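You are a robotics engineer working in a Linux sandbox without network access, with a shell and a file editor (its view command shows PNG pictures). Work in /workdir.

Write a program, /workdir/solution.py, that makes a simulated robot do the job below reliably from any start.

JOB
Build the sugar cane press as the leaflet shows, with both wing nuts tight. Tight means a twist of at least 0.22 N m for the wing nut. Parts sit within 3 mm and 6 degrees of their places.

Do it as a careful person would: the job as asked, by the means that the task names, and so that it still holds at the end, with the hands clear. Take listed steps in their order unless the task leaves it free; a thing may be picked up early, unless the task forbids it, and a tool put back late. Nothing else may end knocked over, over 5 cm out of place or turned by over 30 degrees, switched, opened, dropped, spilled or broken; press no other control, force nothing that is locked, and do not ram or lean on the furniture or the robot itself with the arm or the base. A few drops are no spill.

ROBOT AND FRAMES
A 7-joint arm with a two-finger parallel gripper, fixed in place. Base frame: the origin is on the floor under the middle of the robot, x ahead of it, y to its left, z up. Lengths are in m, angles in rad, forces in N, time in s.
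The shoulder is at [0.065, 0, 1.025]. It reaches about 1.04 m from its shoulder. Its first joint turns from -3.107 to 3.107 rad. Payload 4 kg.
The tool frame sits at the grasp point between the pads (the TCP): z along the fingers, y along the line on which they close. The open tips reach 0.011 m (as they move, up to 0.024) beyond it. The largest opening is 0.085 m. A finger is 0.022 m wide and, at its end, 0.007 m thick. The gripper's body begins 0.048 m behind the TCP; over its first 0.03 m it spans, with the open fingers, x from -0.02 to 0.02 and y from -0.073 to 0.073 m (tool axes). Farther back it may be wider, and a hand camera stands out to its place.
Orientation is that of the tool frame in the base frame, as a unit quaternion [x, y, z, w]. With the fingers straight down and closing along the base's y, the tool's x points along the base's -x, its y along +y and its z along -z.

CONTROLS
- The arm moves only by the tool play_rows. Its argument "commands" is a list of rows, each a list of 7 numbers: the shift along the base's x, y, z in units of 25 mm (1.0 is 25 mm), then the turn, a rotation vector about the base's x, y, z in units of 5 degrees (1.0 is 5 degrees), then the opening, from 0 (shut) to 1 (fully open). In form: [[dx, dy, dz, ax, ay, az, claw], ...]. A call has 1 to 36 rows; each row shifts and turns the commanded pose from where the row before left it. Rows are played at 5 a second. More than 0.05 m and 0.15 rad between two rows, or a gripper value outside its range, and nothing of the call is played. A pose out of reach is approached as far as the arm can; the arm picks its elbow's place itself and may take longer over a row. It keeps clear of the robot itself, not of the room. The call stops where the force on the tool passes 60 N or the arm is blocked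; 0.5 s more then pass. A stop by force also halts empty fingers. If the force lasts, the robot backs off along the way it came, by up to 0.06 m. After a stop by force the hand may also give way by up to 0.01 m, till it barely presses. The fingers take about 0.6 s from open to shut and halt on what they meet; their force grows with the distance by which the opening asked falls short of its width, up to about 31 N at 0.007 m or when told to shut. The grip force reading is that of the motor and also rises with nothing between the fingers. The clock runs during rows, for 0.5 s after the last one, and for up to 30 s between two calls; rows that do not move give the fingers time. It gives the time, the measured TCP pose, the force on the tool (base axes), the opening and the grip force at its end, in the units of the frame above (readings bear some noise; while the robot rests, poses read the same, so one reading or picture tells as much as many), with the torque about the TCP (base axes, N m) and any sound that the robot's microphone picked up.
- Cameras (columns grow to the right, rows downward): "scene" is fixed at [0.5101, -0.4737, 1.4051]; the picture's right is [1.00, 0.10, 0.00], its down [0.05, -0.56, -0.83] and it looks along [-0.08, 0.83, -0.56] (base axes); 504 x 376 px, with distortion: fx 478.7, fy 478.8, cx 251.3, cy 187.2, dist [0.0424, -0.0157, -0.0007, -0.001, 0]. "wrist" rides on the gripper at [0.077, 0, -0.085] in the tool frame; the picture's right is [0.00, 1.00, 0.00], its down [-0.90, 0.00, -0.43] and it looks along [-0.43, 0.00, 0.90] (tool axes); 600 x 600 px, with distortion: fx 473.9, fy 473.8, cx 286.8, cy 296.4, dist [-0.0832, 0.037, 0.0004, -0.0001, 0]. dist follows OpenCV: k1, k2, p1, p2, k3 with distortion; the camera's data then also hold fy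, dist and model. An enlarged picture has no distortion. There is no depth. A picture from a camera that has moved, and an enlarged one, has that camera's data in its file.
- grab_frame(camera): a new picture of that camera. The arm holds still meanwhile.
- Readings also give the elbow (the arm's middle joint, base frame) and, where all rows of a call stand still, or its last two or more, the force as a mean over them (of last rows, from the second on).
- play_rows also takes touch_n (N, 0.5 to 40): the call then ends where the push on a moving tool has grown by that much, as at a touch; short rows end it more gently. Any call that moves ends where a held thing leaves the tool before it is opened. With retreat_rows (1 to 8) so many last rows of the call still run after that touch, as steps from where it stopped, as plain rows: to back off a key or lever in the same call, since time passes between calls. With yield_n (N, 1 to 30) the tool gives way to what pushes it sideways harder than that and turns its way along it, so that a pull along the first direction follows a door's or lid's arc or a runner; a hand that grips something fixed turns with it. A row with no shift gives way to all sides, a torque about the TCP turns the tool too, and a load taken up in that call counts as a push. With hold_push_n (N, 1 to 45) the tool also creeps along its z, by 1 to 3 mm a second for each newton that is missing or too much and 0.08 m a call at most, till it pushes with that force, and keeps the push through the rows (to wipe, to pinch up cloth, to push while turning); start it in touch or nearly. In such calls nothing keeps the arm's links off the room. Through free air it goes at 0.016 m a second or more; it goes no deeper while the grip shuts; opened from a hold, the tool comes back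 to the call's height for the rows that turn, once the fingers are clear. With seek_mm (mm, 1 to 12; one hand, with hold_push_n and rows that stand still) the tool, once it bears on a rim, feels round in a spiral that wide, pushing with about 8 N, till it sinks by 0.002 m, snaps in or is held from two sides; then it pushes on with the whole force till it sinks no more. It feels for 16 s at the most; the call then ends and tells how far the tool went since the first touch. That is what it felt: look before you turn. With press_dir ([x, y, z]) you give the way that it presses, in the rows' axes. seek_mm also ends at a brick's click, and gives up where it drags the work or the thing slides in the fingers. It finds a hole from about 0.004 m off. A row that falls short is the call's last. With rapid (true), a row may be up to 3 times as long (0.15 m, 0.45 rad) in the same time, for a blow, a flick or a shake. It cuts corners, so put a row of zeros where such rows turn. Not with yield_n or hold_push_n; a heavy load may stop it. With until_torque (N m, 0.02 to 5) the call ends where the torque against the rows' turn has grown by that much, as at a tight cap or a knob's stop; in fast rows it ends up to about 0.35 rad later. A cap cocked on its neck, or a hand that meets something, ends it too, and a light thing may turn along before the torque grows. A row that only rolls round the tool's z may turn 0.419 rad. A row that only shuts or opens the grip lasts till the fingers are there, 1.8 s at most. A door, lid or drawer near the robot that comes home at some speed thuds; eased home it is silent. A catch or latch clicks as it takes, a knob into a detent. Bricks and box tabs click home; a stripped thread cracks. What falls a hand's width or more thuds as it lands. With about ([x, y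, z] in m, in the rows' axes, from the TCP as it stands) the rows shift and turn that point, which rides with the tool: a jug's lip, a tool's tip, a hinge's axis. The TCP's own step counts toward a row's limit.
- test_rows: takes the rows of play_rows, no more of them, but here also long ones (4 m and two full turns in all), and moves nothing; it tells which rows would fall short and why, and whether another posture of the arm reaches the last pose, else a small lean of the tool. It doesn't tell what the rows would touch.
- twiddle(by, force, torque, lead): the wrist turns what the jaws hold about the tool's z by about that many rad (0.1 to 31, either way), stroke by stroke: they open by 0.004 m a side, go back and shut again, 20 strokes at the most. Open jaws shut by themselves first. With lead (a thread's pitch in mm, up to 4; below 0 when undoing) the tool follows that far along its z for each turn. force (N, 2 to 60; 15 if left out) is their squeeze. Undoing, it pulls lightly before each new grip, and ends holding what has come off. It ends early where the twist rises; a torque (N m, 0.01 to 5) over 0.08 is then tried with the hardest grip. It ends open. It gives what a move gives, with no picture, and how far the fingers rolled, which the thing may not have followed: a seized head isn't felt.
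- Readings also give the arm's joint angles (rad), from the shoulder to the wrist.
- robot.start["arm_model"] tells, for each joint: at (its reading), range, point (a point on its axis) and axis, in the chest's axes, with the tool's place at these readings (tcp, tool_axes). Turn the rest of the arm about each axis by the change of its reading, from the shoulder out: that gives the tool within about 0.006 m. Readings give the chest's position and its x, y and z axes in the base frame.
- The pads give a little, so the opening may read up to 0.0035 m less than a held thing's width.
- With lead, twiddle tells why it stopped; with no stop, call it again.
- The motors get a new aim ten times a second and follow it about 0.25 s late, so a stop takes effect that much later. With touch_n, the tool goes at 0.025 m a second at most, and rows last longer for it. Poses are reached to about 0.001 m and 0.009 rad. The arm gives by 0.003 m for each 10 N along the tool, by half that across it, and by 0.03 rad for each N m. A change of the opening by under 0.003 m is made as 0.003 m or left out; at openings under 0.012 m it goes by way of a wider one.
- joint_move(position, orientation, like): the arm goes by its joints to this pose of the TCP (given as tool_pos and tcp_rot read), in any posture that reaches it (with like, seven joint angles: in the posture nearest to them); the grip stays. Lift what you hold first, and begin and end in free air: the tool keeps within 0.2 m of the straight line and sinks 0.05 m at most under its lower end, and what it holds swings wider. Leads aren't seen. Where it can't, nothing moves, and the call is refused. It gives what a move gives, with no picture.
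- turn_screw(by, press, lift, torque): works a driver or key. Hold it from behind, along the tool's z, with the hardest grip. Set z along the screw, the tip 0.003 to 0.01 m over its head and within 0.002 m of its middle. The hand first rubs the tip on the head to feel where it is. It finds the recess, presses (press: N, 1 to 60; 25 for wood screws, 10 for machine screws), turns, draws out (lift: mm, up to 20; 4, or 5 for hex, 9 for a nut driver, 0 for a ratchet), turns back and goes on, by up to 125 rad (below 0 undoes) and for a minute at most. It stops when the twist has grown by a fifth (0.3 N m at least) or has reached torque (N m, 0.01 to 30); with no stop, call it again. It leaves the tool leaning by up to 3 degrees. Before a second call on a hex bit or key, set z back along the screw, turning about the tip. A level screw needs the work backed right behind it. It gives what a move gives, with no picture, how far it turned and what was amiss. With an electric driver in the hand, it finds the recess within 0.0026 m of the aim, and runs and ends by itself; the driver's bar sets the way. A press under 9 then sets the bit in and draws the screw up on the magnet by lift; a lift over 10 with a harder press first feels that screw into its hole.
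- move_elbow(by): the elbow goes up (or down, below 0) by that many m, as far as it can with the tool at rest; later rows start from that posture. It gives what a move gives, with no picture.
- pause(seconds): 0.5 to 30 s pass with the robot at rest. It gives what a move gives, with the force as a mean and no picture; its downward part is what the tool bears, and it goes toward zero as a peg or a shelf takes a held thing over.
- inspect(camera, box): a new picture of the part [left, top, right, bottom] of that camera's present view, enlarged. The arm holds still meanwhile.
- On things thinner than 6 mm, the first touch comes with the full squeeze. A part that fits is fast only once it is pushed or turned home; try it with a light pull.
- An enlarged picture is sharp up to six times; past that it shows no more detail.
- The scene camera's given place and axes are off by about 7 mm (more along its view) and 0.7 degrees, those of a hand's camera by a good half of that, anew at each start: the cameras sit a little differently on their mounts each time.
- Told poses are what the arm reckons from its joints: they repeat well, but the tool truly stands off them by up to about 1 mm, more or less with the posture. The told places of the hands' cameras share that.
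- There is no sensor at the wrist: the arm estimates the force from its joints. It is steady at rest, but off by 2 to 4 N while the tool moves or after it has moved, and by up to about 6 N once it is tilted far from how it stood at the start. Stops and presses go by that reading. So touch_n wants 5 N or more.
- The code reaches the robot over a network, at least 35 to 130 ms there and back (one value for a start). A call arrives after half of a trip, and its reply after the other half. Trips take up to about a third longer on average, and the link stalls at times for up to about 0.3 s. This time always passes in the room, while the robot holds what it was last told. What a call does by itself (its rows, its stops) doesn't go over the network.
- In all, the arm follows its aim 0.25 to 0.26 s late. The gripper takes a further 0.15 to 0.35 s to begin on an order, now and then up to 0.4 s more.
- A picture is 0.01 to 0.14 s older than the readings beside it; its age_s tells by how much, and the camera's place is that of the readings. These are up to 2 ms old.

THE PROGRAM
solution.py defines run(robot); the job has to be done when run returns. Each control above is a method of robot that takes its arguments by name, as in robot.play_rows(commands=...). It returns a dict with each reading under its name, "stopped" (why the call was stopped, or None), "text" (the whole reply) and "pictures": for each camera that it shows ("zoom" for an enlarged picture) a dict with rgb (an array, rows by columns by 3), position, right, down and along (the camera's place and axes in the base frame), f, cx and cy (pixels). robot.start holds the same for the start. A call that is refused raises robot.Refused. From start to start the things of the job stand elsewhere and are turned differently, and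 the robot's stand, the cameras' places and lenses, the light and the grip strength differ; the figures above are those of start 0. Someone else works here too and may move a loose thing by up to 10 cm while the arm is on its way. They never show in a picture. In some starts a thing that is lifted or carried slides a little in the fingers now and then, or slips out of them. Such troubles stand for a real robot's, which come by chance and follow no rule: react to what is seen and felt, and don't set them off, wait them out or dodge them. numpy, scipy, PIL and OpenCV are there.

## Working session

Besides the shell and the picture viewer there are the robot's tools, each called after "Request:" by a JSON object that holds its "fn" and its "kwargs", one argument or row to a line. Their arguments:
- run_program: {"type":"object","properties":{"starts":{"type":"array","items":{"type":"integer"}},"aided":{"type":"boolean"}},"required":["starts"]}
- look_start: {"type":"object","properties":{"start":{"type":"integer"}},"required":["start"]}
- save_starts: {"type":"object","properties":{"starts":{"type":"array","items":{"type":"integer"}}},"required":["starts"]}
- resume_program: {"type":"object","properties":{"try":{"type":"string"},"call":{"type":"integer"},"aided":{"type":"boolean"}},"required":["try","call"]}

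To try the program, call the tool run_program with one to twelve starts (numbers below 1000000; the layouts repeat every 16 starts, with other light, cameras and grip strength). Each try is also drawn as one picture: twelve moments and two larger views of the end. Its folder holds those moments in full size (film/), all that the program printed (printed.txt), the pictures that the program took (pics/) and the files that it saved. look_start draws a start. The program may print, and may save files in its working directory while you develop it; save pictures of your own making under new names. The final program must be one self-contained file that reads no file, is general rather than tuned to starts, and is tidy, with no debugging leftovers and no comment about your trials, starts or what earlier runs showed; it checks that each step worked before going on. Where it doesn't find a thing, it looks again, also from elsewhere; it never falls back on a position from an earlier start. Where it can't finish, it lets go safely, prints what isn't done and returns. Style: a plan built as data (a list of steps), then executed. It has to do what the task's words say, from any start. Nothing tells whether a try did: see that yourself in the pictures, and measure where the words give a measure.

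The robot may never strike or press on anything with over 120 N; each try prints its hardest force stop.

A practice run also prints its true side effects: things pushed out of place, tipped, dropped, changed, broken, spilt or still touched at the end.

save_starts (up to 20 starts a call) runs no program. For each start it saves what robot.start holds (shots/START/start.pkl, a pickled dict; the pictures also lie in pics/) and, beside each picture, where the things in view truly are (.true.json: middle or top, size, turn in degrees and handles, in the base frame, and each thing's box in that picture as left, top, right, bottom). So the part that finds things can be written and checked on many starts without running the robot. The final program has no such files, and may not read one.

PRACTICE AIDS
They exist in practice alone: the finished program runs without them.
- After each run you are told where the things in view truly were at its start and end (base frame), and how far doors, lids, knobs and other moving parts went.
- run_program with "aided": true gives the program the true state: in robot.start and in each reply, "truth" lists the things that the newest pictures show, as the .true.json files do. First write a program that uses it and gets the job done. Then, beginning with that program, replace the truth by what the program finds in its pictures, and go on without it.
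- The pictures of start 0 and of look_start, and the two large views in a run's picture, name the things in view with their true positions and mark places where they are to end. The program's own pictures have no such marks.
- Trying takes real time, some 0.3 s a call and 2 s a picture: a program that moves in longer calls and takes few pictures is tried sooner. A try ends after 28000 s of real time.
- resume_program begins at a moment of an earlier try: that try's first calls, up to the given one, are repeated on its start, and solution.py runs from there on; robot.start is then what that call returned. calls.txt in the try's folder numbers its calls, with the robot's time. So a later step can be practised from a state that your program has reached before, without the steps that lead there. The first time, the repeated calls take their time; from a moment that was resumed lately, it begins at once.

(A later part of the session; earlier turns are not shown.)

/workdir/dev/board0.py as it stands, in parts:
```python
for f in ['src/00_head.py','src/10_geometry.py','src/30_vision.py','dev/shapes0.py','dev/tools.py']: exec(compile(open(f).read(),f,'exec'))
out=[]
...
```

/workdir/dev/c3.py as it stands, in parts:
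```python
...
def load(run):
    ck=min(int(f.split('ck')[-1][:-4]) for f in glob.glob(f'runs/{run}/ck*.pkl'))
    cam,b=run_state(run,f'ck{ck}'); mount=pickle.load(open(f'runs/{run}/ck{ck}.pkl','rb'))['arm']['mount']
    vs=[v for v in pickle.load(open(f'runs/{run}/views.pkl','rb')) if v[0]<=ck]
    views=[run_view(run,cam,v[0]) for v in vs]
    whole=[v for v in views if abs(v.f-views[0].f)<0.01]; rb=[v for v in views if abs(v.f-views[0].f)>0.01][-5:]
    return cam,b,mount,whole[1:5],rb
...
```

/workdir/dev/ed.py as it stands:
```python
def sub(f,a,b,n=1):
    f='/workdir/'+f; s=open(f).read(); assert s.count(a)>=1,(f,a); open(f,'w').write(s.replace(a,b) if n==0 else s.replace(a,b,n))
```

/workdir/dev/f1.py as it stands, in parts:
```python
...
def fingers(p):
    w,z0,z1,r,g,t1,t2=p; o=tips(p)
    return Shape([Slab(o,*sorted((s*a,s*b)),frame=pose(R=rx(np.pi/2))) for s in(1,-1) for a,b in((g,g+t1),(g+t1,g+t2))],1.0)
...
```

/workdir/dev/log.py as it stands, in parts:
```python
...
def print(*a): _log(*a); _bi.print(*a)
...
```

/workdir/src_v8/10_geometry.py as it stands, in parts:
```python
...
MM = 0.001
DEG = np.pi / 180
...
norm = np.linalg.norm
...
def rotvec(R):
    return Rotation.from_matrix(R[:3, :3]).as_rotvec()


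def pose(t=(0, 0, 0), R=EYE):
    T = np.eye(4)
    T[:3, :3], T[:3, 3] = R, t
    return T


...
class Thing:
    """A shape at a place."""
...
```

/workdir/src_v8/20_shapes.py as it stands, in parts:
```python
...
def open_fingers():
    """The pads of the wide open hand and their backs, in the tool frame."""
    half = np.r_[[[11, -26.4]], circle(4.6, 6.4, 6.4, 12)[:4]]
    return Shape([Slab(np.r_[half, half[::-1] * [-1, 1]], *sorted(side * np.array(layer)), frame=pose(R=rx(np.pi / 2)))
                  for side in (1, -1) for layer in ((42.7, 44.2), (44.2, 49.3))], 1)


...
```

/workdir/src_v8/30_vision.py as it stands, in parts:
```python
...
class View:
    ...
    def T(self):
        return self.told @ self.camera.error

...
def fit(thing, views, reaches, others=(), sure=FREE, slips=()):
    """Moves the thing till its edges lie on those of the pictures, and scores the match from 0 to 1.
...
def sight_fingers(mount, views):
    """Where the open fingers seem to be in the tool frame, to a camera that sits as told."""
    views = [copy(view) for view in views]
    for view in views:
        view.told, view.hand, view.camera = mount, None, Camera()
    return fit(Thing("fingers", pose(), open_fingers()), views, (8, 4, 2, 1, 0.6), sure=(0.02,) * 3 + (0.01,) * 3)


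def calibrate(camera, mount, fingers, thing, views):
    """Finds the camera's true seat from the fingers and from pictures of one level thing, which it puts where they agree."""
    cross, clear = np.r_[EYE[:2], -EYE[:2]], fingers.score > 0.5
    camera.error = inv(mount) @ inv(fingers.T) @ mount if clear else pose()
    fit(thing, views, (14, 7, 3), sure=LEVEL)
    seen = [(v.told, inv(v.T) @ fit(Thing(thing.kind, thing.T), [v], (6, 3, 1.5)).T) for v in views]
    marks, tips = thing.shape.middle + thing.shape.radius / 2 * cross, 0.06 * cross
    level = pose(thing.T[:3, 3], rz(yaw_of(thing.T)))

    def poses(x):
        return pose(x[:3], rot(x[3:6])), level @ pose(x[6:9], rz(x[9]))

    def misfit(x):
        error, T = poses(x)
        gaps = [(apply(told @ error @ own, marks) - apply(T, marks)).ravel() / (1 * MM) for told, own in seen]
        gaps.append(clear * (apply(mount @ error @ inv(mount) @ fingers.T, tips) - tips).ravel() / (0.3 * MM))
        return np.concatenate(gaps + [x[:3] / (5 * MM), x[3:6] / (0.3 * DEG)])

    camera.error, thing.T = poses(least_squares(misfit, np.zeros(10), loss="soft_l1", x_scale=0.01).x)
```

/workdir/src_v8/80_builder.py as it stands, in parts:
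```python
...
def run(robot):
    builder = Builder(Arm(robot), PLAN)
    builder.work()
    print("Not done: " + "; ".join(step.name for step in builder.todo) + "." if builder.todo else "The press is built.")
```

```bash
cd /workdir; cat src/40_arm.py src/80_builder.py
```

```text
# ---------------------------------------------------------------- the arm
UPPER_ARM, FOREARM, WRIST = 0.4208, 0.3143, 0.3095
NEAREST, FARTHEST, MOST_BEND = 0.26, 0.722, 2.02
OPEN = 0.085
# To keep off the mast on the stand's left: turns of the first joint, and the least lean of the upper arm at each.
MAST = (0.85, 1.15, 1.45, 1.7), (-0.3, 0.42, 0.55, 0.72)


class Trouble(Exception):
    """A step did not work out."""


class Arm:
    """Moves the tool, takes pictures and keeps the latest readings."""

    def __init__(self, robot):
        self.robot, self.state, self.asked_gap = robot, robot.start, OPEN
        points = np.array(robot.start["arm_model"]["point"]) + robot.start["chest position"]
        self.shoulder = np.r_[points[0, :2], points[1, 2]]
        self.lens = robot.start["pictures"]["wrist"]
        self.camera, self.offset = Camera(), pose()
        self.mount = inv(self.reading) @ View(self.lens, self.camera).told
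        self.told_mounts = [self.mount]

    @property
    def reading(self):
        return pose(self.state["tool_pos"], Rotation.from_quat(self.state["tcp_rot"]).as_matrix())

    @property
    def T(self):
        """The tool's pose, made to agree with the camera's place in the latest picture."""
        return self.reading @ self.offset

    @property
    def gap(self):
        return self.state["finger_gap"]

    @property
    def q(self):
        return np.array(self.state["joint angles"])

    def is_at(self, T):
        return norm((self.T - T)[:3, 3]) < 0.01 and norm(rotvec(T @ inv(self.T))) < 0.1

    def wrist(self, T):
        return T[:3, 3] - WRIST * T[:3, 2] - self.shoulder

    def joints(self, T):
        """The joint angles for this pose with the elbow up."""
        w = self.wrist(T)
        q1 = np.arctan2(w[1], w[0])
        q4 = np.arccos(np.clip((w @ w - UPPER_ARM ** 2 - FOREARM ** 2) / (2 * UPPER_ARM * FOREARM), -1, 1))
        q2 = np.arctan2(norm(w[:2]), w[2]) - np.arctan2(FOREARM * np.sin(q4), UPPER_ARM + FOREARM * np.cos(q4))
        M = (rz(q1) @ ry(q2 + q4)).T @ T[:3, :3]
        q5, q6, q7 = -np.arctan2(M[1, 2], M[0, 2]), tilt_of(M), wrap(np.pi - np.arctan2(M[2, 1], -M[2, 0]))
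        return np.array([q1, q2, 0, q4, q5, q6, q7])

    def reaches(self, T):
        q = self.joints(T)
        return (NEAREST <= norm(self.wrist(T)) <= FARTHEST and q[1] > np.interp(q[0], *MAST) - 0.01
                and abs(q[4]) < 1.9 and 0.24 < q[5] < 1.95 and abs(q[6]) < 2.9)

    def within_reach(self, T):
        """The pose, drawn toward the robot or away from it as far as need be."""
        w = self.wrist(T)
        low, high = np.sqrt(np.maximum(np.array([NEAREST + MM, FARTHEST - MM]) ** 2 - w[2] ** 2, 0.04))
        elbow = ry(np.interp(np.arctan2(w[1], w[0]), *MAST)) @ UP * UPPER_ARM
        low = max(low, elbow[0] + np.sqrt(max(FOREARM ** 2 - (w[2] - elbow[2]) ** 2, 0)))
        T = shifted(T, np.r_[unit(w[:2]) * np.clip(norm(w[:2]), low, high) - w[:2], 0])
        while self.joints(T)[5] > MOST_BEND and norm(self.wrist(T)[:2]) > low + 4 * MM:
            T = shifted(T, -4 * MM * np.r_[unit(w[:2]), 0])
        return T

    def leaning(self, T, point, rise):
        """The pose, leant outward about the point if that is needed to reach it and that much above it."""
        for _ in range(2):
            w = self.wrist(T) + UP * rise
            lean = np.clip((norm(w) - FARTHEST + MM) / WRIST, 0, 3 * DEG)
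            T = turned(T, rot(unit(np.cross(w, UP)) * lean), point)
        return T

    def ask(self, control, **arguments):
        try:
            return getattr(self.robot, control)(**arguments)
        except self.robot.Refused as refusal:
            raise Trouble(f"the robot refused to {control} ({refusal})") from refusal

    def call(self, control, **arguments):
        self.state = self.ask(control, **arguments)
        return self.state["stopped"]

    def rows(self, poses, step, turn):
        rows, last = [], self.T
        for T in poses:
            shift, spin = T[:3, 3] - last[:3, 3], rotvec(T @ inv(last))
            n = int(np.ceil(max(norm(shift) / step, norm(spin) / turn, 1e-6)))
            rows += [[*(shift / n / 0.025), *(spin / n / (5 * DEG)), self.asked_gap / OPEN]] * n
            last = T
        return np.array(rows).tolist()

    def follow(self, *poses, step=0.04, turn=0.14, **options):
        """Goes through the poses in straight lines; tells why it was stopped, if it was.

        A careful move that ends pressing on something eases off again.
        """
        rows, ahead = self.rows(poses, step, turn), unit((poses[-1] - self.T)[:3, 3])
        for i in range(0, len(rows), 36):
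            if self.call("play_rows", commands=rows[i:i + 36], **options):
                return self.state["stopped"]
        short = (poses[-1] - self.T)[:3, 3] @ ahead
        if "touch_n" in options and short > 1.2 * MM:
            self.call("play_rows", commands=self.rows([shifted(self.T, -ahead * (short - 0.4 * MM))], step, turn))
        return None

    def jump(self, T):
        """Goes by the joints, which also brings the elbow back up; tells whether it could."""
        try:
            return not self.call("joint_move", position=T[:3, 3].tolist(), like=self.joints(T).tolist(),
                                 orientation=Rotation.from_matrix(T[:3, :3]).as_quat().tolist())
        except Trouble:
            return False

    def roll(self, angle, step, **options):
        """Turns the tool about its own axis; tells why it was stopped, if it was."""
        n = int(np.ceil(abs(angle) / step + 1e-9))
        row = [0, 0, 0, *(self.T[:3, 2] * angle / n / (5 * DEG)).tolist(), self.asked_gap / OPEN]
        return self.call("play_rows", commands=[row] * n, **options)

    def seek(self):
        """Feels round for a hole under the held part, and pushes it in."""
        self.call("play_rows", commands=[[0, 0, 0, 0, 0, 0, self.asked_gap / OPEN]] * 3,
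                  hold_push_n=11, seek_mm=4, press_dir=[0, 0, -1])

    def grip(self, gap):
        self.asked_gap = float(np.clip(gap, 0, OPEN))
        self.call("play_rows", commands=[[0, 0, 0, 0, 0, 0, self.asked_gap / OPEN]])

    def look(self, point=None, radius=0.0):
        """A picture from the hand camera, once the arm has stopped swaying: the whole view, or enlarged round a point."""
        lens, size = self.lens, np.array(self.lens["rgb"].shape[1::-1])
        half, middle = size.min() / 2, size / 2
        if point is not None:
            p = apply(inv(self.T @ self.mount @ self.camera.error), point)
            flat = p[:2] / max(p[2], 0.02)
            r2 = min(flat @ flat, 1.0)
            half = np.clip(lens["f"] * radius / max(p[2], 0.02), size.min() / 12, half)
            middle = lens["f"] * flat * (1 + lens["dist"][0] * r2 + lens["dist"][1] * r2 * r2) + [lens["cx"], lens["cy"]]
            middle = np.clip(middle, half, size - half)
        for waited in (False, True):
            reply = self.ask("inspect", camera="wrist", box=[*(middle - half).tolist(), *(middle + half).tolist()])
            view = View(reply["pictures"]["zoom"], self.camera)
            if waited or norm((view.told - self.reading @ self.mount)[:3, 3]) < 2 * MM:
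                break
            self.call("pause", seconds=0.8)
        self.told_mounts.append(inv(self.reading) @ view.told)
        self.offset = self.told_mounts[-1] @ inv(self.mount)
        view.hand = Thing("hand", self.T, hand_shape(round(self.gap / MM)))
        return view


# ---------------------------------------------------------------- building
class Step(NamedTuple):
    """One thing to do; lengths in mm and turns in degrees, in the base's frame."""
    name: str
    action: str
    kind: str = ""
    at: tuple = (0, 0)
    height: float = 0.0
    entry: float = 0.0  # how far above its seat the part first meets the press
    turn: float = 0.0
    guide: str = ""     # the kind of the part that it goes onto, if it is aimed at that


SPINDLES = (("back", KING, 0), ("left", LEFT, 11.25), ("right", RIGHT, 11.25))
POSTS = tuple(zip(("left", "right"), STUDS))
PLAN = [
    Step("find the press", "find_press"),
    Step("find the parts", "find_parts"),
    *(Step(f"fit the lower {side} bush", "slide", "bush", at, 17, 11.6) for side, at, _ in SPINDLES),
    *(Step(f"fit the {side} roller", "slide", "roller", at, 18.6, 18, turn) for side, at, turn in SPINDLES),
    Step("fit the top plate", "slide", "plate", (0, 0), 99.5, 47.6),
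    *(Step(f"fit the upper {side} bush", "slide", "bush", at, 99.9, 46.7, guide="roller") for side, at, _ in SPINDLES),
    *(Step(f"put on the {side} wing nut", "slide", "nut", at, 118.2, 7.5) for side, at in POSTS),
    *(Step(f"tighten the {side} wing nut", "tighten", "nut", at, 111.5) for side, at in POSTS),
    *(Step(f"fit the {side} gear", "key", "gear", at, 119.5, 27.1, turn, "roller") for side, at, turn in SPINDLES),
    Step("fit the turning bar", "key", "bar", KING, 131.5, 15, guide="gear"),
]
ATTEMPTS = 8
HOME = 4.5 * MM
SLIDES = {"roller": 5.5 * MM}  # how far a part may have slid down in the fingers without being seen to
PITCH = 1.25 * MM
WINGS, HUB = SITES["nut"][:2]
ROUND_WINGS = 47 * MM
# A nut counts as tight once its twist has grown by one of these (N m) and it is seen to have turned this far past binding.
FIRM_TWISTS, FIRM_TURN = (0.6, 0.7), 15 * DEG
ANY_TURN = {"nut": range(0, 180, 15), "roller": (0, 30, 60)}


def alike(seat, T, folds):
    """Of the seat's alike turns, the one nearest to pose T."""
    turn = yaw_of(inv(seat) @ T)
    return seat @ pose(R=rz(turn - wrap(turn, 2 * np.pi / folds) if folds else turn))


class Builder(Handler):
    """Works through a plan, fitting parts to the press."""

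    def __init__(self, arm, plan):
        super().__init__(arm, Scout(arm))
        self.todo = list(plan)

    def find_press(self, step):
        self.scout.get_bearings()

    def find_parts(self, step):
        self.scout.survey([later.kind for later in self.todo if later.action in ("slide", "key")])

    def seat(self, step):
        return self.scout.base.T @ pose(np.array([*step.at, step.height]) * MM, rz(step.turn * DEG))

    def built(self, kind, at):
        place = apply(self.scout.base.T, np.array([*at, 0]) * MM)
        return min((t for t in self.bench.built if t.kind == kind), key=lambda t: norm((t.middle - place)[:2]))

    def sight_base(self):
        """Sees where the press stands, past the held part; looks again from higher up if it has been moved."""
        arm, scout = self.arm, self.scout
        if not scout.track_base(arm.look(scout.base.middle, 0.1), [self.load] if self.held else []):
            self.move(*column(arm, arm.T, arm.T[2, 3] + 0.15))
            scout.refind_base(arm.look(), [self.load] if self.held else [])
            raise Trouble("the press is not where it was seen")

    def sight_built(self, thing, height, radius):
        view = self.arm.look(apply(thing.T, UP * height), radius)
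        return fit(thing, [view], (2, 1, 0.5), [self.load] + self.bench.around(thing), RESTING)

    def hover(self, step, rise):
        """Holds the part that far over its seat and looks at both; returns the seat."""
        S = seating(self.arm, self.bench, step.kind, shifted(self.seat(step), UP * 1.5 * MM), self.grip)
        if S is None:
            raise Trouble(f"the {step.kind} sits badly in the fingers")
        T = shifted(S @ self.grip.T, UP * rise)
        self.travel(self.arm.within_reach(shifted(T, T[:3, 1] * 0.025 * (step.kind == "bar"))))
        self.sight_load()
        self.sight_base()
        return alike(self.seat(step), S, self.held.shape.folds)

    def aim(self, step):
        """Brings the part over its seat; returns the pose to lower it to."""
        low = step.entry * MM + 0.055
        high = max(t.points[:, 2].max() for t in self.bench.built) + 0.03 - self.seat(step)[2, 3]
        if high > low + 0.02:
            self.hover(step, high)
        S = self.hover(step, low)
        if step.guide:
            guide = self.built(step.guide, step.at)
            self.sight_built(guide, guide.shape.high[2] - 0.012, 0.03)
            S[:2, 3] = guide.T[:2, 3]
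            if step.action == "key":
                S = turned(S, rz(wrap(yaw_of(guide.T) - yaw_of(S), np.pi / 2)), S[:3, 3])
        return S

    def height_over(self, S):
        return self.load.T[2, 3] - S[2, 3]

    def lower(self, S, rise):
        """Lowers the part gently to that far above pose S, or till it bears on something."""
        self.move(self.tool_at(S, rise), step=0.002, touch_n=9)

    def feel_in(self, S, depth):
        """Lowers the part to that far above pose S, feeling round wherever it bears on a rim; tells whether it got there."""
        home = depth + HOME + SLIDES.get(self.held.kind, 0)
        for _ in range(4):
            self.lower(S, depth or -3 * MM)
            height = self.height_over(S)
            if height < home:
                return True
            self.arm.seek()
            self.check_hold()
            if self.height_over(S) > height - 1.5 * MM:
                return False
            S[:2, 3] = self.load.T[:2, 3]
            if self.height_over(S) < home:
                return True
        return False

    def enter(self, step, depth):
        """Gets the part in, to that far above its seat, aiming anew if need be; returns the seat as felt."""
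        for twist in (0, 4, -4) if step.action == "key" else (0, 0):
            S = self.aim(step) @ pose(R=rz(twist * DEG))
            self.move(self.tool_at(S, step.entry * MM + 0.010), step=0.025)
            if self.feel_in(S, depth):
                return S
            self.lift_clear()
        raise Trouble(f"the {step.kind} does not go in")

    def mesh(self, step, S, engaged):
        """Turns a gear or the bar on its square to where it belongs, and lowers it."""
        self.move(self.tool_at(S, engaged), step=0.004)
        S = turned(S, rz(wrap(yaw_of(self.seat(step)) - yaw_of(S), np.pi / 2)), S[:3, 3])
        for twist in np.array([0, 2, -2, 4, -4, 7, -7, 10, -10]) * DEG if step.kind == "gear" else (0, 0):
            tried = turned(S, rz(twist), S[:3, 3])
            self.move(self.tool_at(tried, engaged), step=0.004, turn=0.05)
            self.lower(tried, -3 * MM)
            if self.height_over(S) < HOME:
                return
        raise Trouble(f"the {step.kind} does not go down")

    def seen_in_place(self, step, turn):
        """The step's part, turned by about that much, if a look shows it in its place; else None."""
        seat = self.seat(step)
        parts = [Thing(step.kind, pose(seat[:3, 3], rz(turn + more * DEG))) for more in ANY_TURN.get(step.kind, (0,))]
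        view, others = self.picture(parts[0]), [t for t in self.bench.around(parts[0]) if t in self.bench.built]
        part = max((fit(t, [view], (3, 1.5, 0.8), others, SEATED) for t in parts), key=lambda t: t.score)
        askew = abs(yaw_of(inv(alike(seat, part.T, 2)) @ part.T)) * (step.kind == "bar")
        in_place = norm((part.T - seat)[:3, 3]) < 4 * MM and askew < 4.5 * DEG
        return part if in_place and part.score > 0.37 and filling(view, part, others)[0] > 0.25 else None

    def let_go(self, step):
        """Lets go of the part and counts it as built if it is seen in its place."""
        turn = yaw_of(self.load.T)
        self.release()
        part = self.seen_in_place(step, turn)
        if part is None:
            raise Trouble(f"the {step.kind} is not seen in its place")
        self.bench.built.append(part)

    def slide(self, step):
        self.fetch(step.kind, self.seat(step))
        self.enter(step, 0)
        self.let_go(step)

    def key(self, step):
        self.fetch(step.kind, self.seat(step))
        engaged = (step.entry - 11) * MM
        self.mesh(step, self.enter(step, engaged), engaged)
        self.let_go(step)

    def sight_nut(self, nut):
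        """Sees how high a nut stands on its stud, and which way its wings point."""
        view, others = self.picture(nut), self.bench.around(nut)
        options = [Thing("nut", nut.T @ pose(UP * rise * MM, rz(turn * DEG))) for rise in (0, 3) for turn in ANY_TURN["nut"]]
        seen = max((fit(t, [view], (2, 1), others, ON_STUD) for t in options), key=lambda t: t.score)
        if seen.score < 1.5 * REAL:
            raise Trouble("the nut is not seen on its stud")
        nut.T = pose(seen.T[:3, 3], rz(yaw_of(seen.T)))

    def astride(self, nut, site):
        """The tool's pose at that site of a nut that leaves the last joint the most room for turning it."""
        middle, across = apply(nut.T, np.array(site.middle) * MM), yaw_of(nut.T) + np.arctan2(site.span[1], site.span[0])
        at = middle + UP * (fingertip(norm(site.span) * MM) - site.depth * MM)
        poses = [self.arm.leaning(tool_pose(at, across + side * np.pi / 2), middle, 0.0) for side in (1, -1)]
        return min(poses, key=lambda T: abs(self.arm.joints(T)[6] - 0.8))

    def pinch_nut(self, nut, site, opening):
        """Rolls the open fingers back round a nut and shuts them on that site of it."""
        arm, T = self.arm, self.astride(nut, site)
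        back = arm.joints(arm.T)[6] - arm.joints(T)[6]
        arm.roll(back + wrap(yaw_of(inv(arm.T) @ T) - back), 0.4)
        self.move(T, step=0.005)
        arm.grip(opening)
        if abs(arm.gap - norm(site.span) * MM) > 3 * MM:
            raise Trouble("the nut is not between the fingers")

    def spin(self, nut):
        """Turns a nut by the tips of its wings, half a turn at most; tells whether it bound."""
        arm = self.arm
        self.pinch_nut(nut, WINGS, WINGS.span[0] * MM - 8 * MM)
        before, gap, turn = arm.T, arm.gap, np.clip(arm.q[6] + 2.0, 1.0, np.pi)
        bound = bool(arm.roll(turn, 0.3, until_torque=0.4)) or arm.gap < gap - 0.8 * MM
        turn = wrap(yaw_of(inv(before) @ arm.T) - turn / 2) + turn / 2
        arm.grip(ROUND_WINGS)
        nut.T = nut.T @ pose(-UP * PITCH * turn / (2 * np.pi), rz(-turn))
        return bound

    def firm_up(self, nut):
        """Pinches a nut's hub, so that the fingers' edges drive its wings; tells whether the twist rose till it was tight."""
        arm, start = self.arm, yaw_of(nut.T)
        for twist in FIRM_TWISTS:
            self.pinch_nut(nut, HUB, 0)
            arm.roll(0.3, 0.1)
            resisted = arm.roll(1.0, 0.04, until_torque=twist)
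            arm.grip(ROUND_WINGS)
            self.sight_nut(nut)
            if not resisted or wrap(start - yaw_of(nut.T), np.pi) > FIRM_TURN:
                break
        return bool(resisted)

    def tighten(self, step):
        """Spins a nut down till it binds and is seen on its seat, and firms it up."""
        arm, nut, seat_height = self.arm, self.built("nut", step.at), self.seat(step)[2, 3]
        arm.asked_gap = ROUND_WINGS
        self.travel(arm.within_reach(shifted(self.astride(nut, WINGS), UP * 0.035)))
        self.sight_base()
        self.sight_nut(nut)
        self.move(self.astride(nut, WINGS), step=0.003, touch_n=8)
        for _ in range(30):
            bound = self.spin(nut)
            nut.T[2, 3] = max(nut.T[2, 3], seat_height)
            if bound:
                self.sight_nut(nut)
                if nut.T[2, 3] < seat_height + 1.5 * MM and self.firm_up(nut):
                    return self.draw_off()
        raise Trouble("the nut does not come tight")

    def free_hand(self):
        """Puts down what the hand holds, opens it and draws it off."""
        if self.held:
            self.set_aside()
        else:
            self.arm.grip(max(self.arm.gap + 8 * MM, self.width + 2 * PLAYS[-1]))
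            self.draw_off()

    def stand_back(self):
        """Ends with the hand empty and well above the press."""
        arm = self.arm
        if self.held or arm.asked_gap == 0:
            self.free_hand()
        if self.bench:
            arm.follow(*column(arm, arm.T, max(arm.T[2, 3] + 0.01, self.bench.top + 0.32)))

    def recover(self, step):
        """Frees the hand and looks at everything anew; tells whether the step's part has come to its place after all."""
        if not step.kind:
            self.stand_back()
            return False
        arm, scout, place = self.arm, self.scout, self.arm.T[:3, 3] * [1, 1, 0] + UP * self.bench.top
        self.free_hand()
        arm.asked_gap = OPEN
        if step.action == "tighten":
            return False
        part = Thing(step.kind, self.seat(step))
        scout.close_in(part)
        scout.watch_base(arm.look())
        part = self.seen_in_place(step, yaw_of((self.built(step.guide, step.at) if step.guide else part).T))
        if part is not None:
            self.bench.built.append(part)
            self.bench.loose = [t for t in self.bench.loose if t.kind != part.kind or norm(t.middle - part.middle) > 0.015]
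            return True
        scout.look_down_at(place)
        self.find_parts(step)
        return False

    def carry_out(self, step):
        """Does one step, trying again after each mishap; tells whether it is done."""
        for attempt in range(ATTEMPTS):
            try:
                if not (attempt and self.recover(step)):
                    getattr(self, step.action)(step)
                return True
            except Exception as mishap:
                print(f"To {step.name}: {mishap}.")
        return False

    def work(self):
        """Does the steps in their order, as far as it gets, and stands back."""
        while self.todo and self.carry_out(self.todo[0]):
            self.todo.pop(0)
        for _ in range(3):
            try:
                return self.stand_back()
            except Exception as mishap:
                print(f"To stand back: {mishap}.")


def run(robot):
    builder = Builder(Arm(robot), PLAN)
    builder.work()
    print("Not done: " + "; ".join(step.name for step in builder.todo) + "." if builder.todo else "The press is built.")
```

```bash
cd /workdir; cat src/00_head.py src/70_handler.py src/50_bench.py; nproc; cat dev/rv.py
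```

```text
"""Builds the sugar cane press as its leaflet shows."""
from collections import Counter
from contextlib import contextmanager, suppress
from copy import copy
from functools import cached_property, lru_cache
from heapq import heapify, heappop, heappush
from itertools import product
from typing import NamedTuple

import cv2
import numpy as np
from scipy.optimize import least_squares
from scipy.spatial.transform import Rotation

# ---------------------------------------------------------------- taking and putting down
class Handler:
    """Takes loose parts, carries them and puts them down."""

    def __init__(self, arm, scout):
        self.arm, self.scout = arm, scout
        self.held, self.width, self.doubts = None, 0.0, []

    @property
    def bench(self):
        return self.scout.bench

    @property
    def load(self):
        """The held part where it is now."""
        return Thing(self.held.kind, self.arm.T @ self.held.T)

    @property
    def grip(self):
        return Grip(inv(self.held.T), self.width)

    def check_hold(self):
        if self.held and abs(self.arm.gap - self.width + 1 * MM) > 4 * MM:
            kind, self.held = self.held.kind, None
            raise Trouble(f"the {kind} is not in the fingers")

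    def move(self, *poses, **options):
        stopped = self.arm.follow(*poses, **options)
        self.check_hold()
        if stopped and "touch_n" not in options:
            raise Trouble("the hand was stopped on its way")

    def travel(self, T):
        try:
            arrived = self.scout.go(T, self.held.points[::3]) if self.held else self.scout.go(T)
        finally:
            self.check_hold()
        if not arrived:
            raise Trouble("the arm does not reach where it has to go")

    def tool_at(self, S, rise):
        """The tool's pose that holds the part that far above pose S."""
        S = shifted(S, UP * rise)
        return self.arm.leaning(S @ self.grip.T, S[:3, 3], 0.0)

    def picture(self, thing):
        return self.arm.look(thing.middle, 1.25 * thing.shape.radius + 0.005)

    def sight_load(self):
        """Sees how the part sits in the fingers: as before, slid down or swung about the pads. Tells whether it has moved."""
        view = self.picture(self.load)
        T, load = self.arm.T, self.load
        pads = apply(T, UP * (fingertip(self.width) - 7 * MM))
        options = [fit(self.load, [view], (2, 1.2, 0.8), sure=HELD)]
        pivot, step = (load.T[:3, 2], 5 * DEG) if load.kind == "bar" else (T[:3, 1], 12 * DEG)
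        for angle in np.arange(-6, 7) * step if norm(load.middle - pads) > 0.02 else (0,):
            swung = Thing(load.kind, turned(load.T, rot(pivot * angle), pads))
            slips = [turn * np.r_[np.cross(axis, swung.middle - pads), axis] for turn, axis in zip((0.03, 0.15, 0.03), T[:3, :3].T)]
            slips.append(np.r_[way_out(T), 0, 0, 0] * 3 * MM * (load.kind != "bar"))
            options.append(fit(swung, [view], (6, 3, 1.5, 0.8), sure=HELD, slips=slips))
        seen = max(options, key=lambda thing: likeness(view, thing) * (1.4 if thing is options[0] else 1))
        self.held.T = inv(T) @ seen.T
        return norm(seen.points - load.points, axis=1).max() > 8 * MM

    def lift_clear(self):
        """Lifts the held part off whatever of the press reaches into it."""
        load, press = self.load, np.concatenate([t.points for t in self.bench.built])
        flat = apply(inv(load.T), press)[:, :2]
        within = ((flat > load.shape.low[:2]) & (flat < load.shape.high[:2])).all(1)
        rise = press[within, 2].max(initial=0) + 0.008 - load.points[:, 2].min()
        if rise > 0 and tilt_of(load.T) < 20 * DEG:
            self.move(self.tool_at(load.T, rise), step=0.006)

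    def reach_round(self, part, grip):
        """Brings the open fingers round a part, with a last look at it on the way; returns the pose aimed at."""
        arm, bench = self.arm, self.bench
        arm.asked_gap = grip.opening
        T = part.T @ grip.T
        out = way_out(T)
        self.travel(arm.within_reach(shifted(T, out * 0.035)))
        view = self.picture(part)
        seen = fit(Thing(part.kind, part.T), [view], (4, 2, 1.2), bench.around(part), STEADY)
        ray, weights = unit(seen.middle - view.eye), np.array([1, 1, 36])
        seen.T = shifted(seen.T, -ray * ((seen.middle - part.middle) * weights @ ray) / (ray * weights @ ray))
        if seen.score < 0.5 * part.score or norm(seen.middle - part.middle) > 4 * MM:
            raise Trouble(f"the {part.kind} is not where it was seen")
        pads = apply(T, UP * fingertip(grip.width))
        shift = apply(seen.T @ inv(part.T), pads) - pads
        T, part.T = shifted(T, shift), shifted(part.T, shift)
        self.move(arm.within_reach(shifted(T, out * 0.014)), step=0.012)
        self.move(T, step=0.003, touch_n=8)
        if (arm.T - T)[:3, 3] @ out > 3 * MM:
            raise Trouble(f"the fingers met something beside the {part.kind}")
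        return T

    def pick(self, part, grip):
        arm, bench, T = self.arm, self.bench, self.reach_round(part, grip)
        out = way_out(T)
        bench.loose.remove(part)
        if bench.hand_room(shifted(T, -out * 0.8 * MM), grip.width) < 0:
            growth = (fingertip(grip.width) - fingertip(grip.opening)) * -T[2, 2]
            self.move(shifted(T, -out * (growth + 3 * MM)), step=0.001, touch_n=6)
            self.move(shifted(arm.T, out * (growth + 0.3 * MM)))
        arm.grip(0)
        centred = shifted(part.T, T[:3, 1] * (T[:3, 1] @ (arm.T - T)[:3, 3]))
        self.held, self.width = Thing(part.kind, inv(arm.T) @ centred), grip.width
        self.check_hold()
        self.move(arm.within_reach(shifted(arm.T, out * 0.012)), step=0.006)
        self.move(arm.within_reach(shifted(arm.T, out * 0.024)), step=0.012)
        lever = norm((part.middle - apply(T, UP * fingertip(grip.width)))[:2])
        if lever > 0.025:
            self.move(*column(arm, arm.T, arm.T[2, 3] + 1.6 * lever), step=0.01)
        self.sight_load()
        self.lift_clear()

    def draw_off(self):
        arm = self.arm
        self.move(arm.within_reach(shifted(arm.T, way_out(arm.T) * 0.012)), step=0.006)
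        self.move(arm.within_reach(shifted(arm.T, way_out(arm.T) * 0.035)), step=0.018)

    def release(self):
        """Lets go; with the hand on its side, the lower finger is slowly drawn out from under the part."""
        arm, self.held = self.arm, None
        aside = way_from_under(arm.T)
        if aside.any():
            self.move(shifted(arm.T, -UP * MM))
        arm.grip(self.width + 2 * PLAYS[-1])
        if aside.any():
            self.move(shifted(arm.T, aside + UP * 2.5 * MM), step=0.002)
        self.draw_off()

    def put_down(self, *ups):
        """Puts the held part on a free place of the board, with the first of these sides up for which there is one."""
        arm, bench, kind = self.arm, self.bench, self.held.kind
        for _ in range(3):
            spots = free_spots(arm, bench, self.load.middle)
            P = next((P for up in ups if (P := resting(arm, bench, kind, self.grip, up, spots)) is not None), None)
            if P is None:
                raise Trouble(f"there is no place to put the {kind} down")
            self.travel(arm.within_reach(shifted(P @ self.grip.T, UP * 0.025)))
            if not self.sight_load():
                break
        self.move(self.tool_at(P, 8 * MM), step=0.01)
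        self.move(self.tool_at(P, -3 * MM), step=0.0015, touch_n=6)
        self.release()
        part = Thing(kind, pose([*P[:2, 3], bench.top], rz(yaw_of(P))) if tilt_of(P) < 45 * DEG else P)
        bench.loose.append(part)
        return part

    def set_aside(self):
        """Puts the held part down upright, or else in any way in which it can rest."""
        self.lift_clear()
        self.sight_load()
        self.put_down(*(up for _, up in sorted(rests(self.held.kind, self.grip.T), key=lambda rest: rest[0])),
                      -self.grip.T[:3, 2])

    def failures_at(self, part):
        return sum(norm(part.middle - place) < 0.02 for place in self.doubts)

    def choose(self, kind):
        """The loose part of this kind that lies on the press, or else the one that looks the easiest to take."""
        def bother(part):
            on_press = part.points[:, 2].min() > self.bench.top + 6 * MM and self.scout.base.distance(part.points).min() < 0.1
            return (2 * self.failures_at(part) + tilt_of(part.T) + norm(part.middle - self.scout.base.middle)
                    + 2 * (part.merit < CERTAIN) - 4 * on_press)
        return min((t for t in self.bench.loose if t.kind == kind), key=bother, default=None)

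    def make_room(self, part):
        """Moves a loose part that lies close to this one elsewhere; tells whether there was one that could be moved."""
        gaps = {other: other.distance(part.points).min() for other in self.bench.loose if other is not part}
        for other in sorted(gaps, key=gaps.get):
            if gaps[other] < 0.04 and other in self.bench.loose:
                other = self.scout.study(other)
                self.bench.awkward.append(other.middle)
                if plan := plan_taking(self.arm, self.bench, other, None):
                    self.pick(other, plan[0])
                    self.put_down(plan[1])
                    return True
        return False

    def drag(self, part):
        """Draws a part that is hemmed in a little way toward more room; tells whether there was a way to."""
        arm, plan = self.arm, plan_dragging(self.arm, self.bench, part)
        if plan:
            grip, shift = plan
            self.bench.awkward.append(part.middle)
            start = self.reach_round(part, grip)
            arm.grip(0)
            self.move(shifted(start, shift + UP * MM), step=0.005, touch_n=12)
            part.T, self.width = shifted(part.T, (arm.T - start)[:3, 3]), grip.width
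            self.release()
        return bool(plan)

    def fetch(self, kind, seat):
        """Ends holding a part of this kind in a grip that suits the seat, having regripped it as often as need be."""
        part = self.choose(kind)
        if part is None:
            raise Trouble(f"no {kind} is in sight")
        for _ in range(6):
            self.arm.asked_gap = OPEN
            self.doubts.append(part.middle)
            stood, part = tilt_of(part.T) < 10 * DEG, self.scout.study(part)
            plan = plan_taking(self.arm, self.bench, part, seat)
            if plan is None:
                if self.failures_at(part) > 1 and (self.make_room(part) or self.drag(part)):
                    continue
                raise Trouble(f"there is no way to take the {kind}")
            grip, up = plan
            self.pick(part, grip)
            self.doubts.pop()
            if up is None:
                return
            if stood:
                self.bench.awkward.append(part.middle)
            part = self.put_down(up)
        raise Trouble(f"the {kind} won't stand upright")


# ---------------------------------------------------------------- the bench, and ways across it
BOARD_THICKNESS = 0.012
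SLACK = {"board": 0.6 * MM, "holders": 2 * MM, "leaflet": 8 * MM, "base": 0.5 * MM}


class Bench:
    """What stands where on the table."""

    def __init__(self, board):
        self.board = board
        self.fixed = [board, Thing("holders", board.T)]
        self.loose, self.built, self.awkward, self.front = [], [], [], 0.25

    @property
    def top(self):
        return self.board.T[2, 3]

    @property
    def things(self):
        return self.fixed + self.built + self.loose

    def around(self, thing):
        """The things that could hide some of this one."""
        return [t for t in self.things if t is not thing and t is not self.board
                and norm(t.middle - thing.middle) < t.shape.radius + thing.shape.radius + 0.1]

    def room(self, points, need=0.0, enough=0.03):
        """How far the points keep from everything, beyond what they need; for several sets of points, one value each."""
        need = np.broadcast_to(need, points.shape[:-1])
        room = np.minimum(enough, points[..., 2] - need - (self.top - BOARD_THICKNESS) - SLACK["board"])
        low, high = points.reshape(-1, 3).min(0), points.reshape(-1, 3).max(0)
        for thing in self.things:
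            if norm(thing.middle - np.clip(thing.middle, low, high)) < thing.shape.radius + need.max() + enough + 0.01:
                extra = need + SLACK.get(thing.kind, 2 * MM if thing in self.loose else 0.5 * MM)
                own = apply(inv(thing.T), points)
                near = np.maximum(thing.shape.low - own, own - thing.shape.high).max(-1) - extra < room
                room[near] = np.minimum(room[near], thing.shape.distance(own[near]) - extra[near])
        return room.min(-1)

    def hand_room(self, T, gap, enough=0.03):
        points, need = hand_points(round(gap / MM))
        return self.room(apply(T, points), need, enough)

    @contextmanager
    def without(self, part):
        self.loose.remove(part)
        try:
            yield
        finally:
            self.loose.append(part)


def lean_and_heading(T):
    lean = swing(-UP, T[:3, 2])
    return rotvec(lean), yaw_of(lean.T @ T[:3, :3] @ DOWN)


def tool_pose(at, heading, lean=(0, 0, 0)):
    return pose(at, rot(lean) @ rz(heading) @ DOWN)


def crossing(arm, start, goal):
    """Poses from the start to the goal, turning whichever way keeps the last joint inside its range."""
    (lean0, heading0), (lean1, heading1) = lean_and_heading(start), lean_and_heading(goal)
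    shift, ways = goal[:3, 3] - start[:3, 3], []
    for turn in wrap(heading1 - heading0) + np.array([0, -2, 2]) * np.pi:
        n = int(max(norm(shift) / 0.036, np.hypot(turn, norm(lean1 - lean0)) / 0.125)) + 1
        way = [arm.within_reach(tool_pose(start[:3, 3] + s * shift, heading0 + s * turn, lean0 + s * (lean1 - lean0)))
               for s in np.linspace(0, 1, n + 1)]
        end = arm.q[6] + wrap(np.diff([arm.joints(T)[6] for T in [arm.T, *way]])).sum()
        ways.append((abs(end), way))
    return min(ways, key=lambda w: w[0])[1]


def column(arm, T, height):
    """Poses from this one straight up to that height, as far as the reach allows."""
    n = int(np.ceil((height - T[2, 3]) / 0.036))
    return [arm.within_reach(shifted(T, UP * (height - T[2, 3]) * i / n)) for i in range(1, n + 1)]


def route(arm, bench, goal, load):
    """The lowest way up, across and down to the goal that keeps the hand and its load clear."""
    start, best = arm.T, (-np.inf, None)
    points, need = hand_points(round(max(arm.gap, arm.asked_gap) / MM))
    points, need = np.r_[points[::2], load], np.r_[need[::2], np.zeros(len(load))]
    for height in max(start[2, 3], goal[2, 3]) + np.arange(0, 0.33, 0.03):
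        up, down = column(arm, start, height), column(arm, goal, height)[::-1]
        way = up + crossing(arm, ([start] + up)[-1], (down + [goal])[0])[1:-1] + down
        spare = 0.0
        for T in way:
            aside = min(norm((T - end)[:2, 3]) + 0.05 * norm(rotvec(T @ inv(end))) for end in (start, goal))
            wanted = min(0.025, 0.5 * aside - 0.004)
            spare = min(spare, bench.room(apply(T, points), need, wanted) - wanted)
        if spare > best[0]:
            best = spare, way + [goal]
        if spare >= 0:
            break
    return best[1]


2
exec(open('/workdir/dev/env.py').read())
def run_state(run,ck):
    st=pickle.load(open(f'runs/{run}/{ck}.pkl','rb')); cam=Camera(); cam.error,cam.cast=st['err'],st['cast']
    un=lambda ps:[Thing(k,T) for k,T,m,s in ps]
    fx=un(st['fixed']); b=Bench(fx[0]); b.fixed,b.built,b.loose,b.front=fx,un(st['built']),un(st['loose']),st['front']
    return cam,b
@lru_cache(None)
def _pics(run): return [(fn,json.load(open(fn))) for fn in sorted(glob.glob(f'runs/{run}/pics/*_zoom.json'))]
def run_view(run,cam,call):
    vs=pickle.load(open(f'runs/{run}/views.pkl','rb')); c,f,centre,told,T,gap=max((v for v in vs if v[0]<=call),key=lambda v:v[0])
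    fns=[fn for fn,j in _pics(run) if norm(np.array(j['position'])-told[:3,3])<1e-3 and abs(j['f']-f)<1 and abs(j['cx']-centre[0])<1 and abs(j['cy']-centre[1])<1 and norm(np.array(j['along'])-told[:3,2])<0.01]
    fn=min(fns,key=lambda fn:abs(int(fn.split('/')[-1].split('_')[0])-c))
    rgb=cv2.imread(fn.replace('.json','.png'))[...,::-1].copy()
    return View(dict(rgb=rgb,f=f,cx=centre[0],cy=centre[1],position=told[:3,3],right=told[:3,0],down=told[:3,1],along=told[:3,2]),cam,Thing('hand',T,hand_shape(round(gap/MM))))
```

```bash
cd /workdir; python3 - <<'E'
exec(open('/workdir/dev/ed.py').read())
sub('src/30_vision.py','''    return fit(Thing("fingers", pose(), open_fingers()), views, (8, 4, 2, 1, 0.6), sure=(0.02,) * 3 + (0.01,) * 3)
''','''    shape, sure = open_fingers(), (0.02,) * 3 + (0.01,) * 3
    found = [fit(Thing("fingers", pose(np.array(shift) * MM), shape), views, (6, 3, 1.5, 0.8, 0.6), sure=sure)
             for shift in product((-7, 0, 7), (-5, 0, 5), range(-14, 15, 7))]
    return max(found, key=lambda fingers: fingers.score)
''')
sub('src/30_vision.py','fingers.score > 0.5','fingers.score > 0.6')
E
python3 dev/build.py
cat > dev/c4.py <<'E'
exec(open('/workdir/dev/c3.py').read().split("def one")[0])
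def one(run):
    cv2.setNumThreads(1)
    try: cam,b,mount,whole,rb=load(run)
    except Exception as e: return f'{run} {e!r}'
    t=time.time(); f=sight_fingers(mount,whole); t=time.time()-t
    s=f'{run} {f.score:.2f} {f.T[:3,3]*1000} {rotvec(f.T)/DEG*10} {t:.1f}s'
    rng=np.random.default_rng(int(run[-2:]))
    # pretend that the camera is far off
    want=rng.normal(size=3)*[7,7,10]*MM
    m2=pose(want-f.T[:3,3])@mount
    g=sight_fingers(m2,whole)
    return s+f' | want {want*1000} got {g.score:.2f} err {norm(g.T[:3,3]-want)*1000:.1f}'
if __name__=='__main__':
    runs=[d[5:] for d in sorted(glob.glob('runs/07[017]_*'))][::-1]
    with Pool(2) as p:
        for l in p.imap(one,runs): print(l,flush=True)
E
OMP_NUM_THREADS=1 OPENBLAS_NUM_THREADS=1 timeout 570 python3 dev/c4.py
```

```text
2129 lines
077_start99 0.69 [-1.1 -5.6  3.3] [-0.1  0.9  3.9] 4.4s | want [ 0.6 -3.3  0.5] got 0.69 err 0.0
077_start98 0.70 [ 0.4  0.9 -3. ] [ 0.6 -1.8  1.6] 4.2s | want [-7.6 -8.7  5.6] got 0.70 err 0.0
077_start97 0.75 [ 4.7  1.6 -2.5] [-2.1  2.6 -2.4] 4.4s | want [-1.8  8.1 -4.3] got 0.75 err 0.0
077_start96 0.76 [ 7.5  1.2 -3.7] [-2.7  1.7  2. ] 4.2s | want [-6.4 10.  -8.2] got 0.52 err 1.6
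077_start95 0.78 [  0.7  -1.9 -10.6] [ 0.   1.7 -0.2] 4.0s | want [-1.4 -1.7 21.1] got 0.78 err 0.0
077_start94 0.79 [  7.4   0.8 -11.9] [0.7 0.3 2.6] 4.3s | want [ 7.1  3.6 -6.6] got 0.79 err 0.0
077_start93 0.75 [-1.9 -3.  -2. ] [4.2 3.2 3.7] 4.3s | want [ 7.8 -5.7 11.8] got 0.75 err 0.0
077_start91 0.77 [-2.3 -2.1 -4.9] [ 3.6 -5.9 -1.5] 4.1s | want [  0.9   5.1 -13.1] got 0.77 err 0.0
077_start90 0.70 [ 1.6 -1.  -0.3] [-4.  -1.9 -7.4] 4.2s | want [12.7 -3.3 -1.1] got 0.70 err 0.0
077_start87 0.79 [ 6.1 -0.5 -4.4] [ 0.7  5.3 -2.2] 4.2s | want [ 3.4 -0.9  4.8] got 0.79 err 0.0
077_start86 0.75 [0.7 4.4 0.1] [-5.2  1.9  1.2] 4.2s | want [-11.5  -1.8   6.7] got 0.75 err 0.0
077_start85 0.73 [-0.6 -0.8  1.6] [1.  1.6 0.2] 4.3s | want [ 9.1 -7.8 -9.3] got 0.73 err 0.0
071_start92 0.76 [-2.6 -0.8 -4.2] [ 1.4 -0.6  3.3] 4.0s | want [-17.1  -7.1 -13.5] got 0.26 err 7.9
071_start89 0.74 [ 3.  -0.4  3.5] [2.2 1.5 2.3] 4.2s | want [-3.6 -1.9 10.8] got 0.74 err 0.0
071_start88 0.73 [-0.5  0.5  8.4] [-2.1  3.  -1.9] 4.5s | want [ -5.1  -3.8 -10.6] got 0.73 err 0.0
071_start84 0.73 [ 4.9  1.6 -6.9] [-0.8  0.3  3.1] 4.2s | want [-10.8  -2.5 -23.7] got 0.29 err 5.3
071_start83 0.75 [ 2.  -3.5 -6. ] [ 1.1  6.  -0.8] 4.0s | want [-10.3  -2.9  -0.4] got 0.75 err 0.0
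071_start82 0.72 [ 1.1 -2.5 -2. ] [-3.1  4.  -2.4] 4.1s | want [12.1  7.2 11.1] got 0.72 err 0.0
071_start81 0.74 [ 5.8  2.3 -2.6] [ 0.2 -3.3  0.1] 4.0s | want [ 4.   5.4 -7.2] got 0.74 err 0.0
071_start80 0.69 [-2.1  0.5  2.8] [ 3.4  0.3 -3.4] 4.1s | want [ 6.7 -2.9 -5.8] got 0.69 err 0.0
071_start79 0.70 [0.4 2.1 5.1] [-5.4  0.3 -0.5] 4.1s | want [ 4.3 -5.1  4.1] got 0.70 err 0.0
071_start78 0.72 [-3.2  0.5  4.2] [-0.9 -0.9  0.2] 4.1s | want [-4.7  2.8 -3.8] got 0.72 err 0.0
071_start77 0.75 [-0.   3.7 -5.6] [ 1.  -3.1  0.9] 4.1s | want [ 3.  -4.  26.5] got 0.54 err 5.7
071_start75 0.76 [ 0.5 -2.3 -4. ] [-1.8 -4.4  4.9] 4.1s | want [-7.8  2.8  4.1] got 0.76 err 0.0
070_start74 0.72 [-2.5 -4.3 -3.1] [ 1.2 -2.6 -2.7] 4.4s | want [1.7 1.4 7.4] got 0.72 err 0.0
070_start73 0.75 [2.6 3.  1.3] [ 1.5  2.3 -1.1] 4.1s | want [-7.7  5.4 -3.8] got 0.75 err 0.0
070_start72 0.68 [ 1.7 -2.5  2.4] [ 0.8 -1.2  4.8] 4.4s | want [-7.  -0.2  5.9] got 0.68 err 0.0
070_start71 0.72 [-5.  -0.3  3.3] [1.  2.9 1.8] 4.3s | want [ 0.3  3.6 -1.1] got 0.71 err 0.0
070_start70 0.74 [ 1.2 -4.7 -3. ] [-2.3  0.6 -1.3] 4.2s | want [-0.6 -7.1  9.1] got 0.74 err 0.0
070_start69 0.70 [-1.7  0.   1.7] [-0.6  4.2 -1.2] 4.2s | want [ 5.   2.4 26.6] got 0.45 err 5.0
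070_start67 0.72 [-2.4  0.9  4.1] [ 1.4 -1.4  1.9] 4.1s | want [-4.   0.1 -1.1] got 0.72 err 0.0
070_start66 0.75 [-1.7 -0.2 -2.6] [-2.9  1.7  2.6] 4.4s | want [ 3.8 -3.8 -4.9] got 0.75 err 0.0
070_start65 0.72 [-1.5  1.4  1.3] [ 1.  -0.4 -0.9] 4.2s | want [-7.8  1.4 12.4] got 0.72 err 0.0
070_start58 0.72 [-2.7  0.5  0.2] [ 2.2 -1.5  0.1] 4.1s | want [ -4.    0.6 -21.1] got 0.72 err 0.0
070_start55 0.79 [-0.9  2.  -6. ] [-0.1 -2.5 -0.2] 3.9s | want [  5.9 -20.8  -3.1] got 0.25 err 12.0
070_start54 0.74 [ 3.7 -2.6 -1.9] [-2.2 -0.1  1. ] 3.8s | want [-6.8 -1.4 12.5] got 0.75 err 0.0
```

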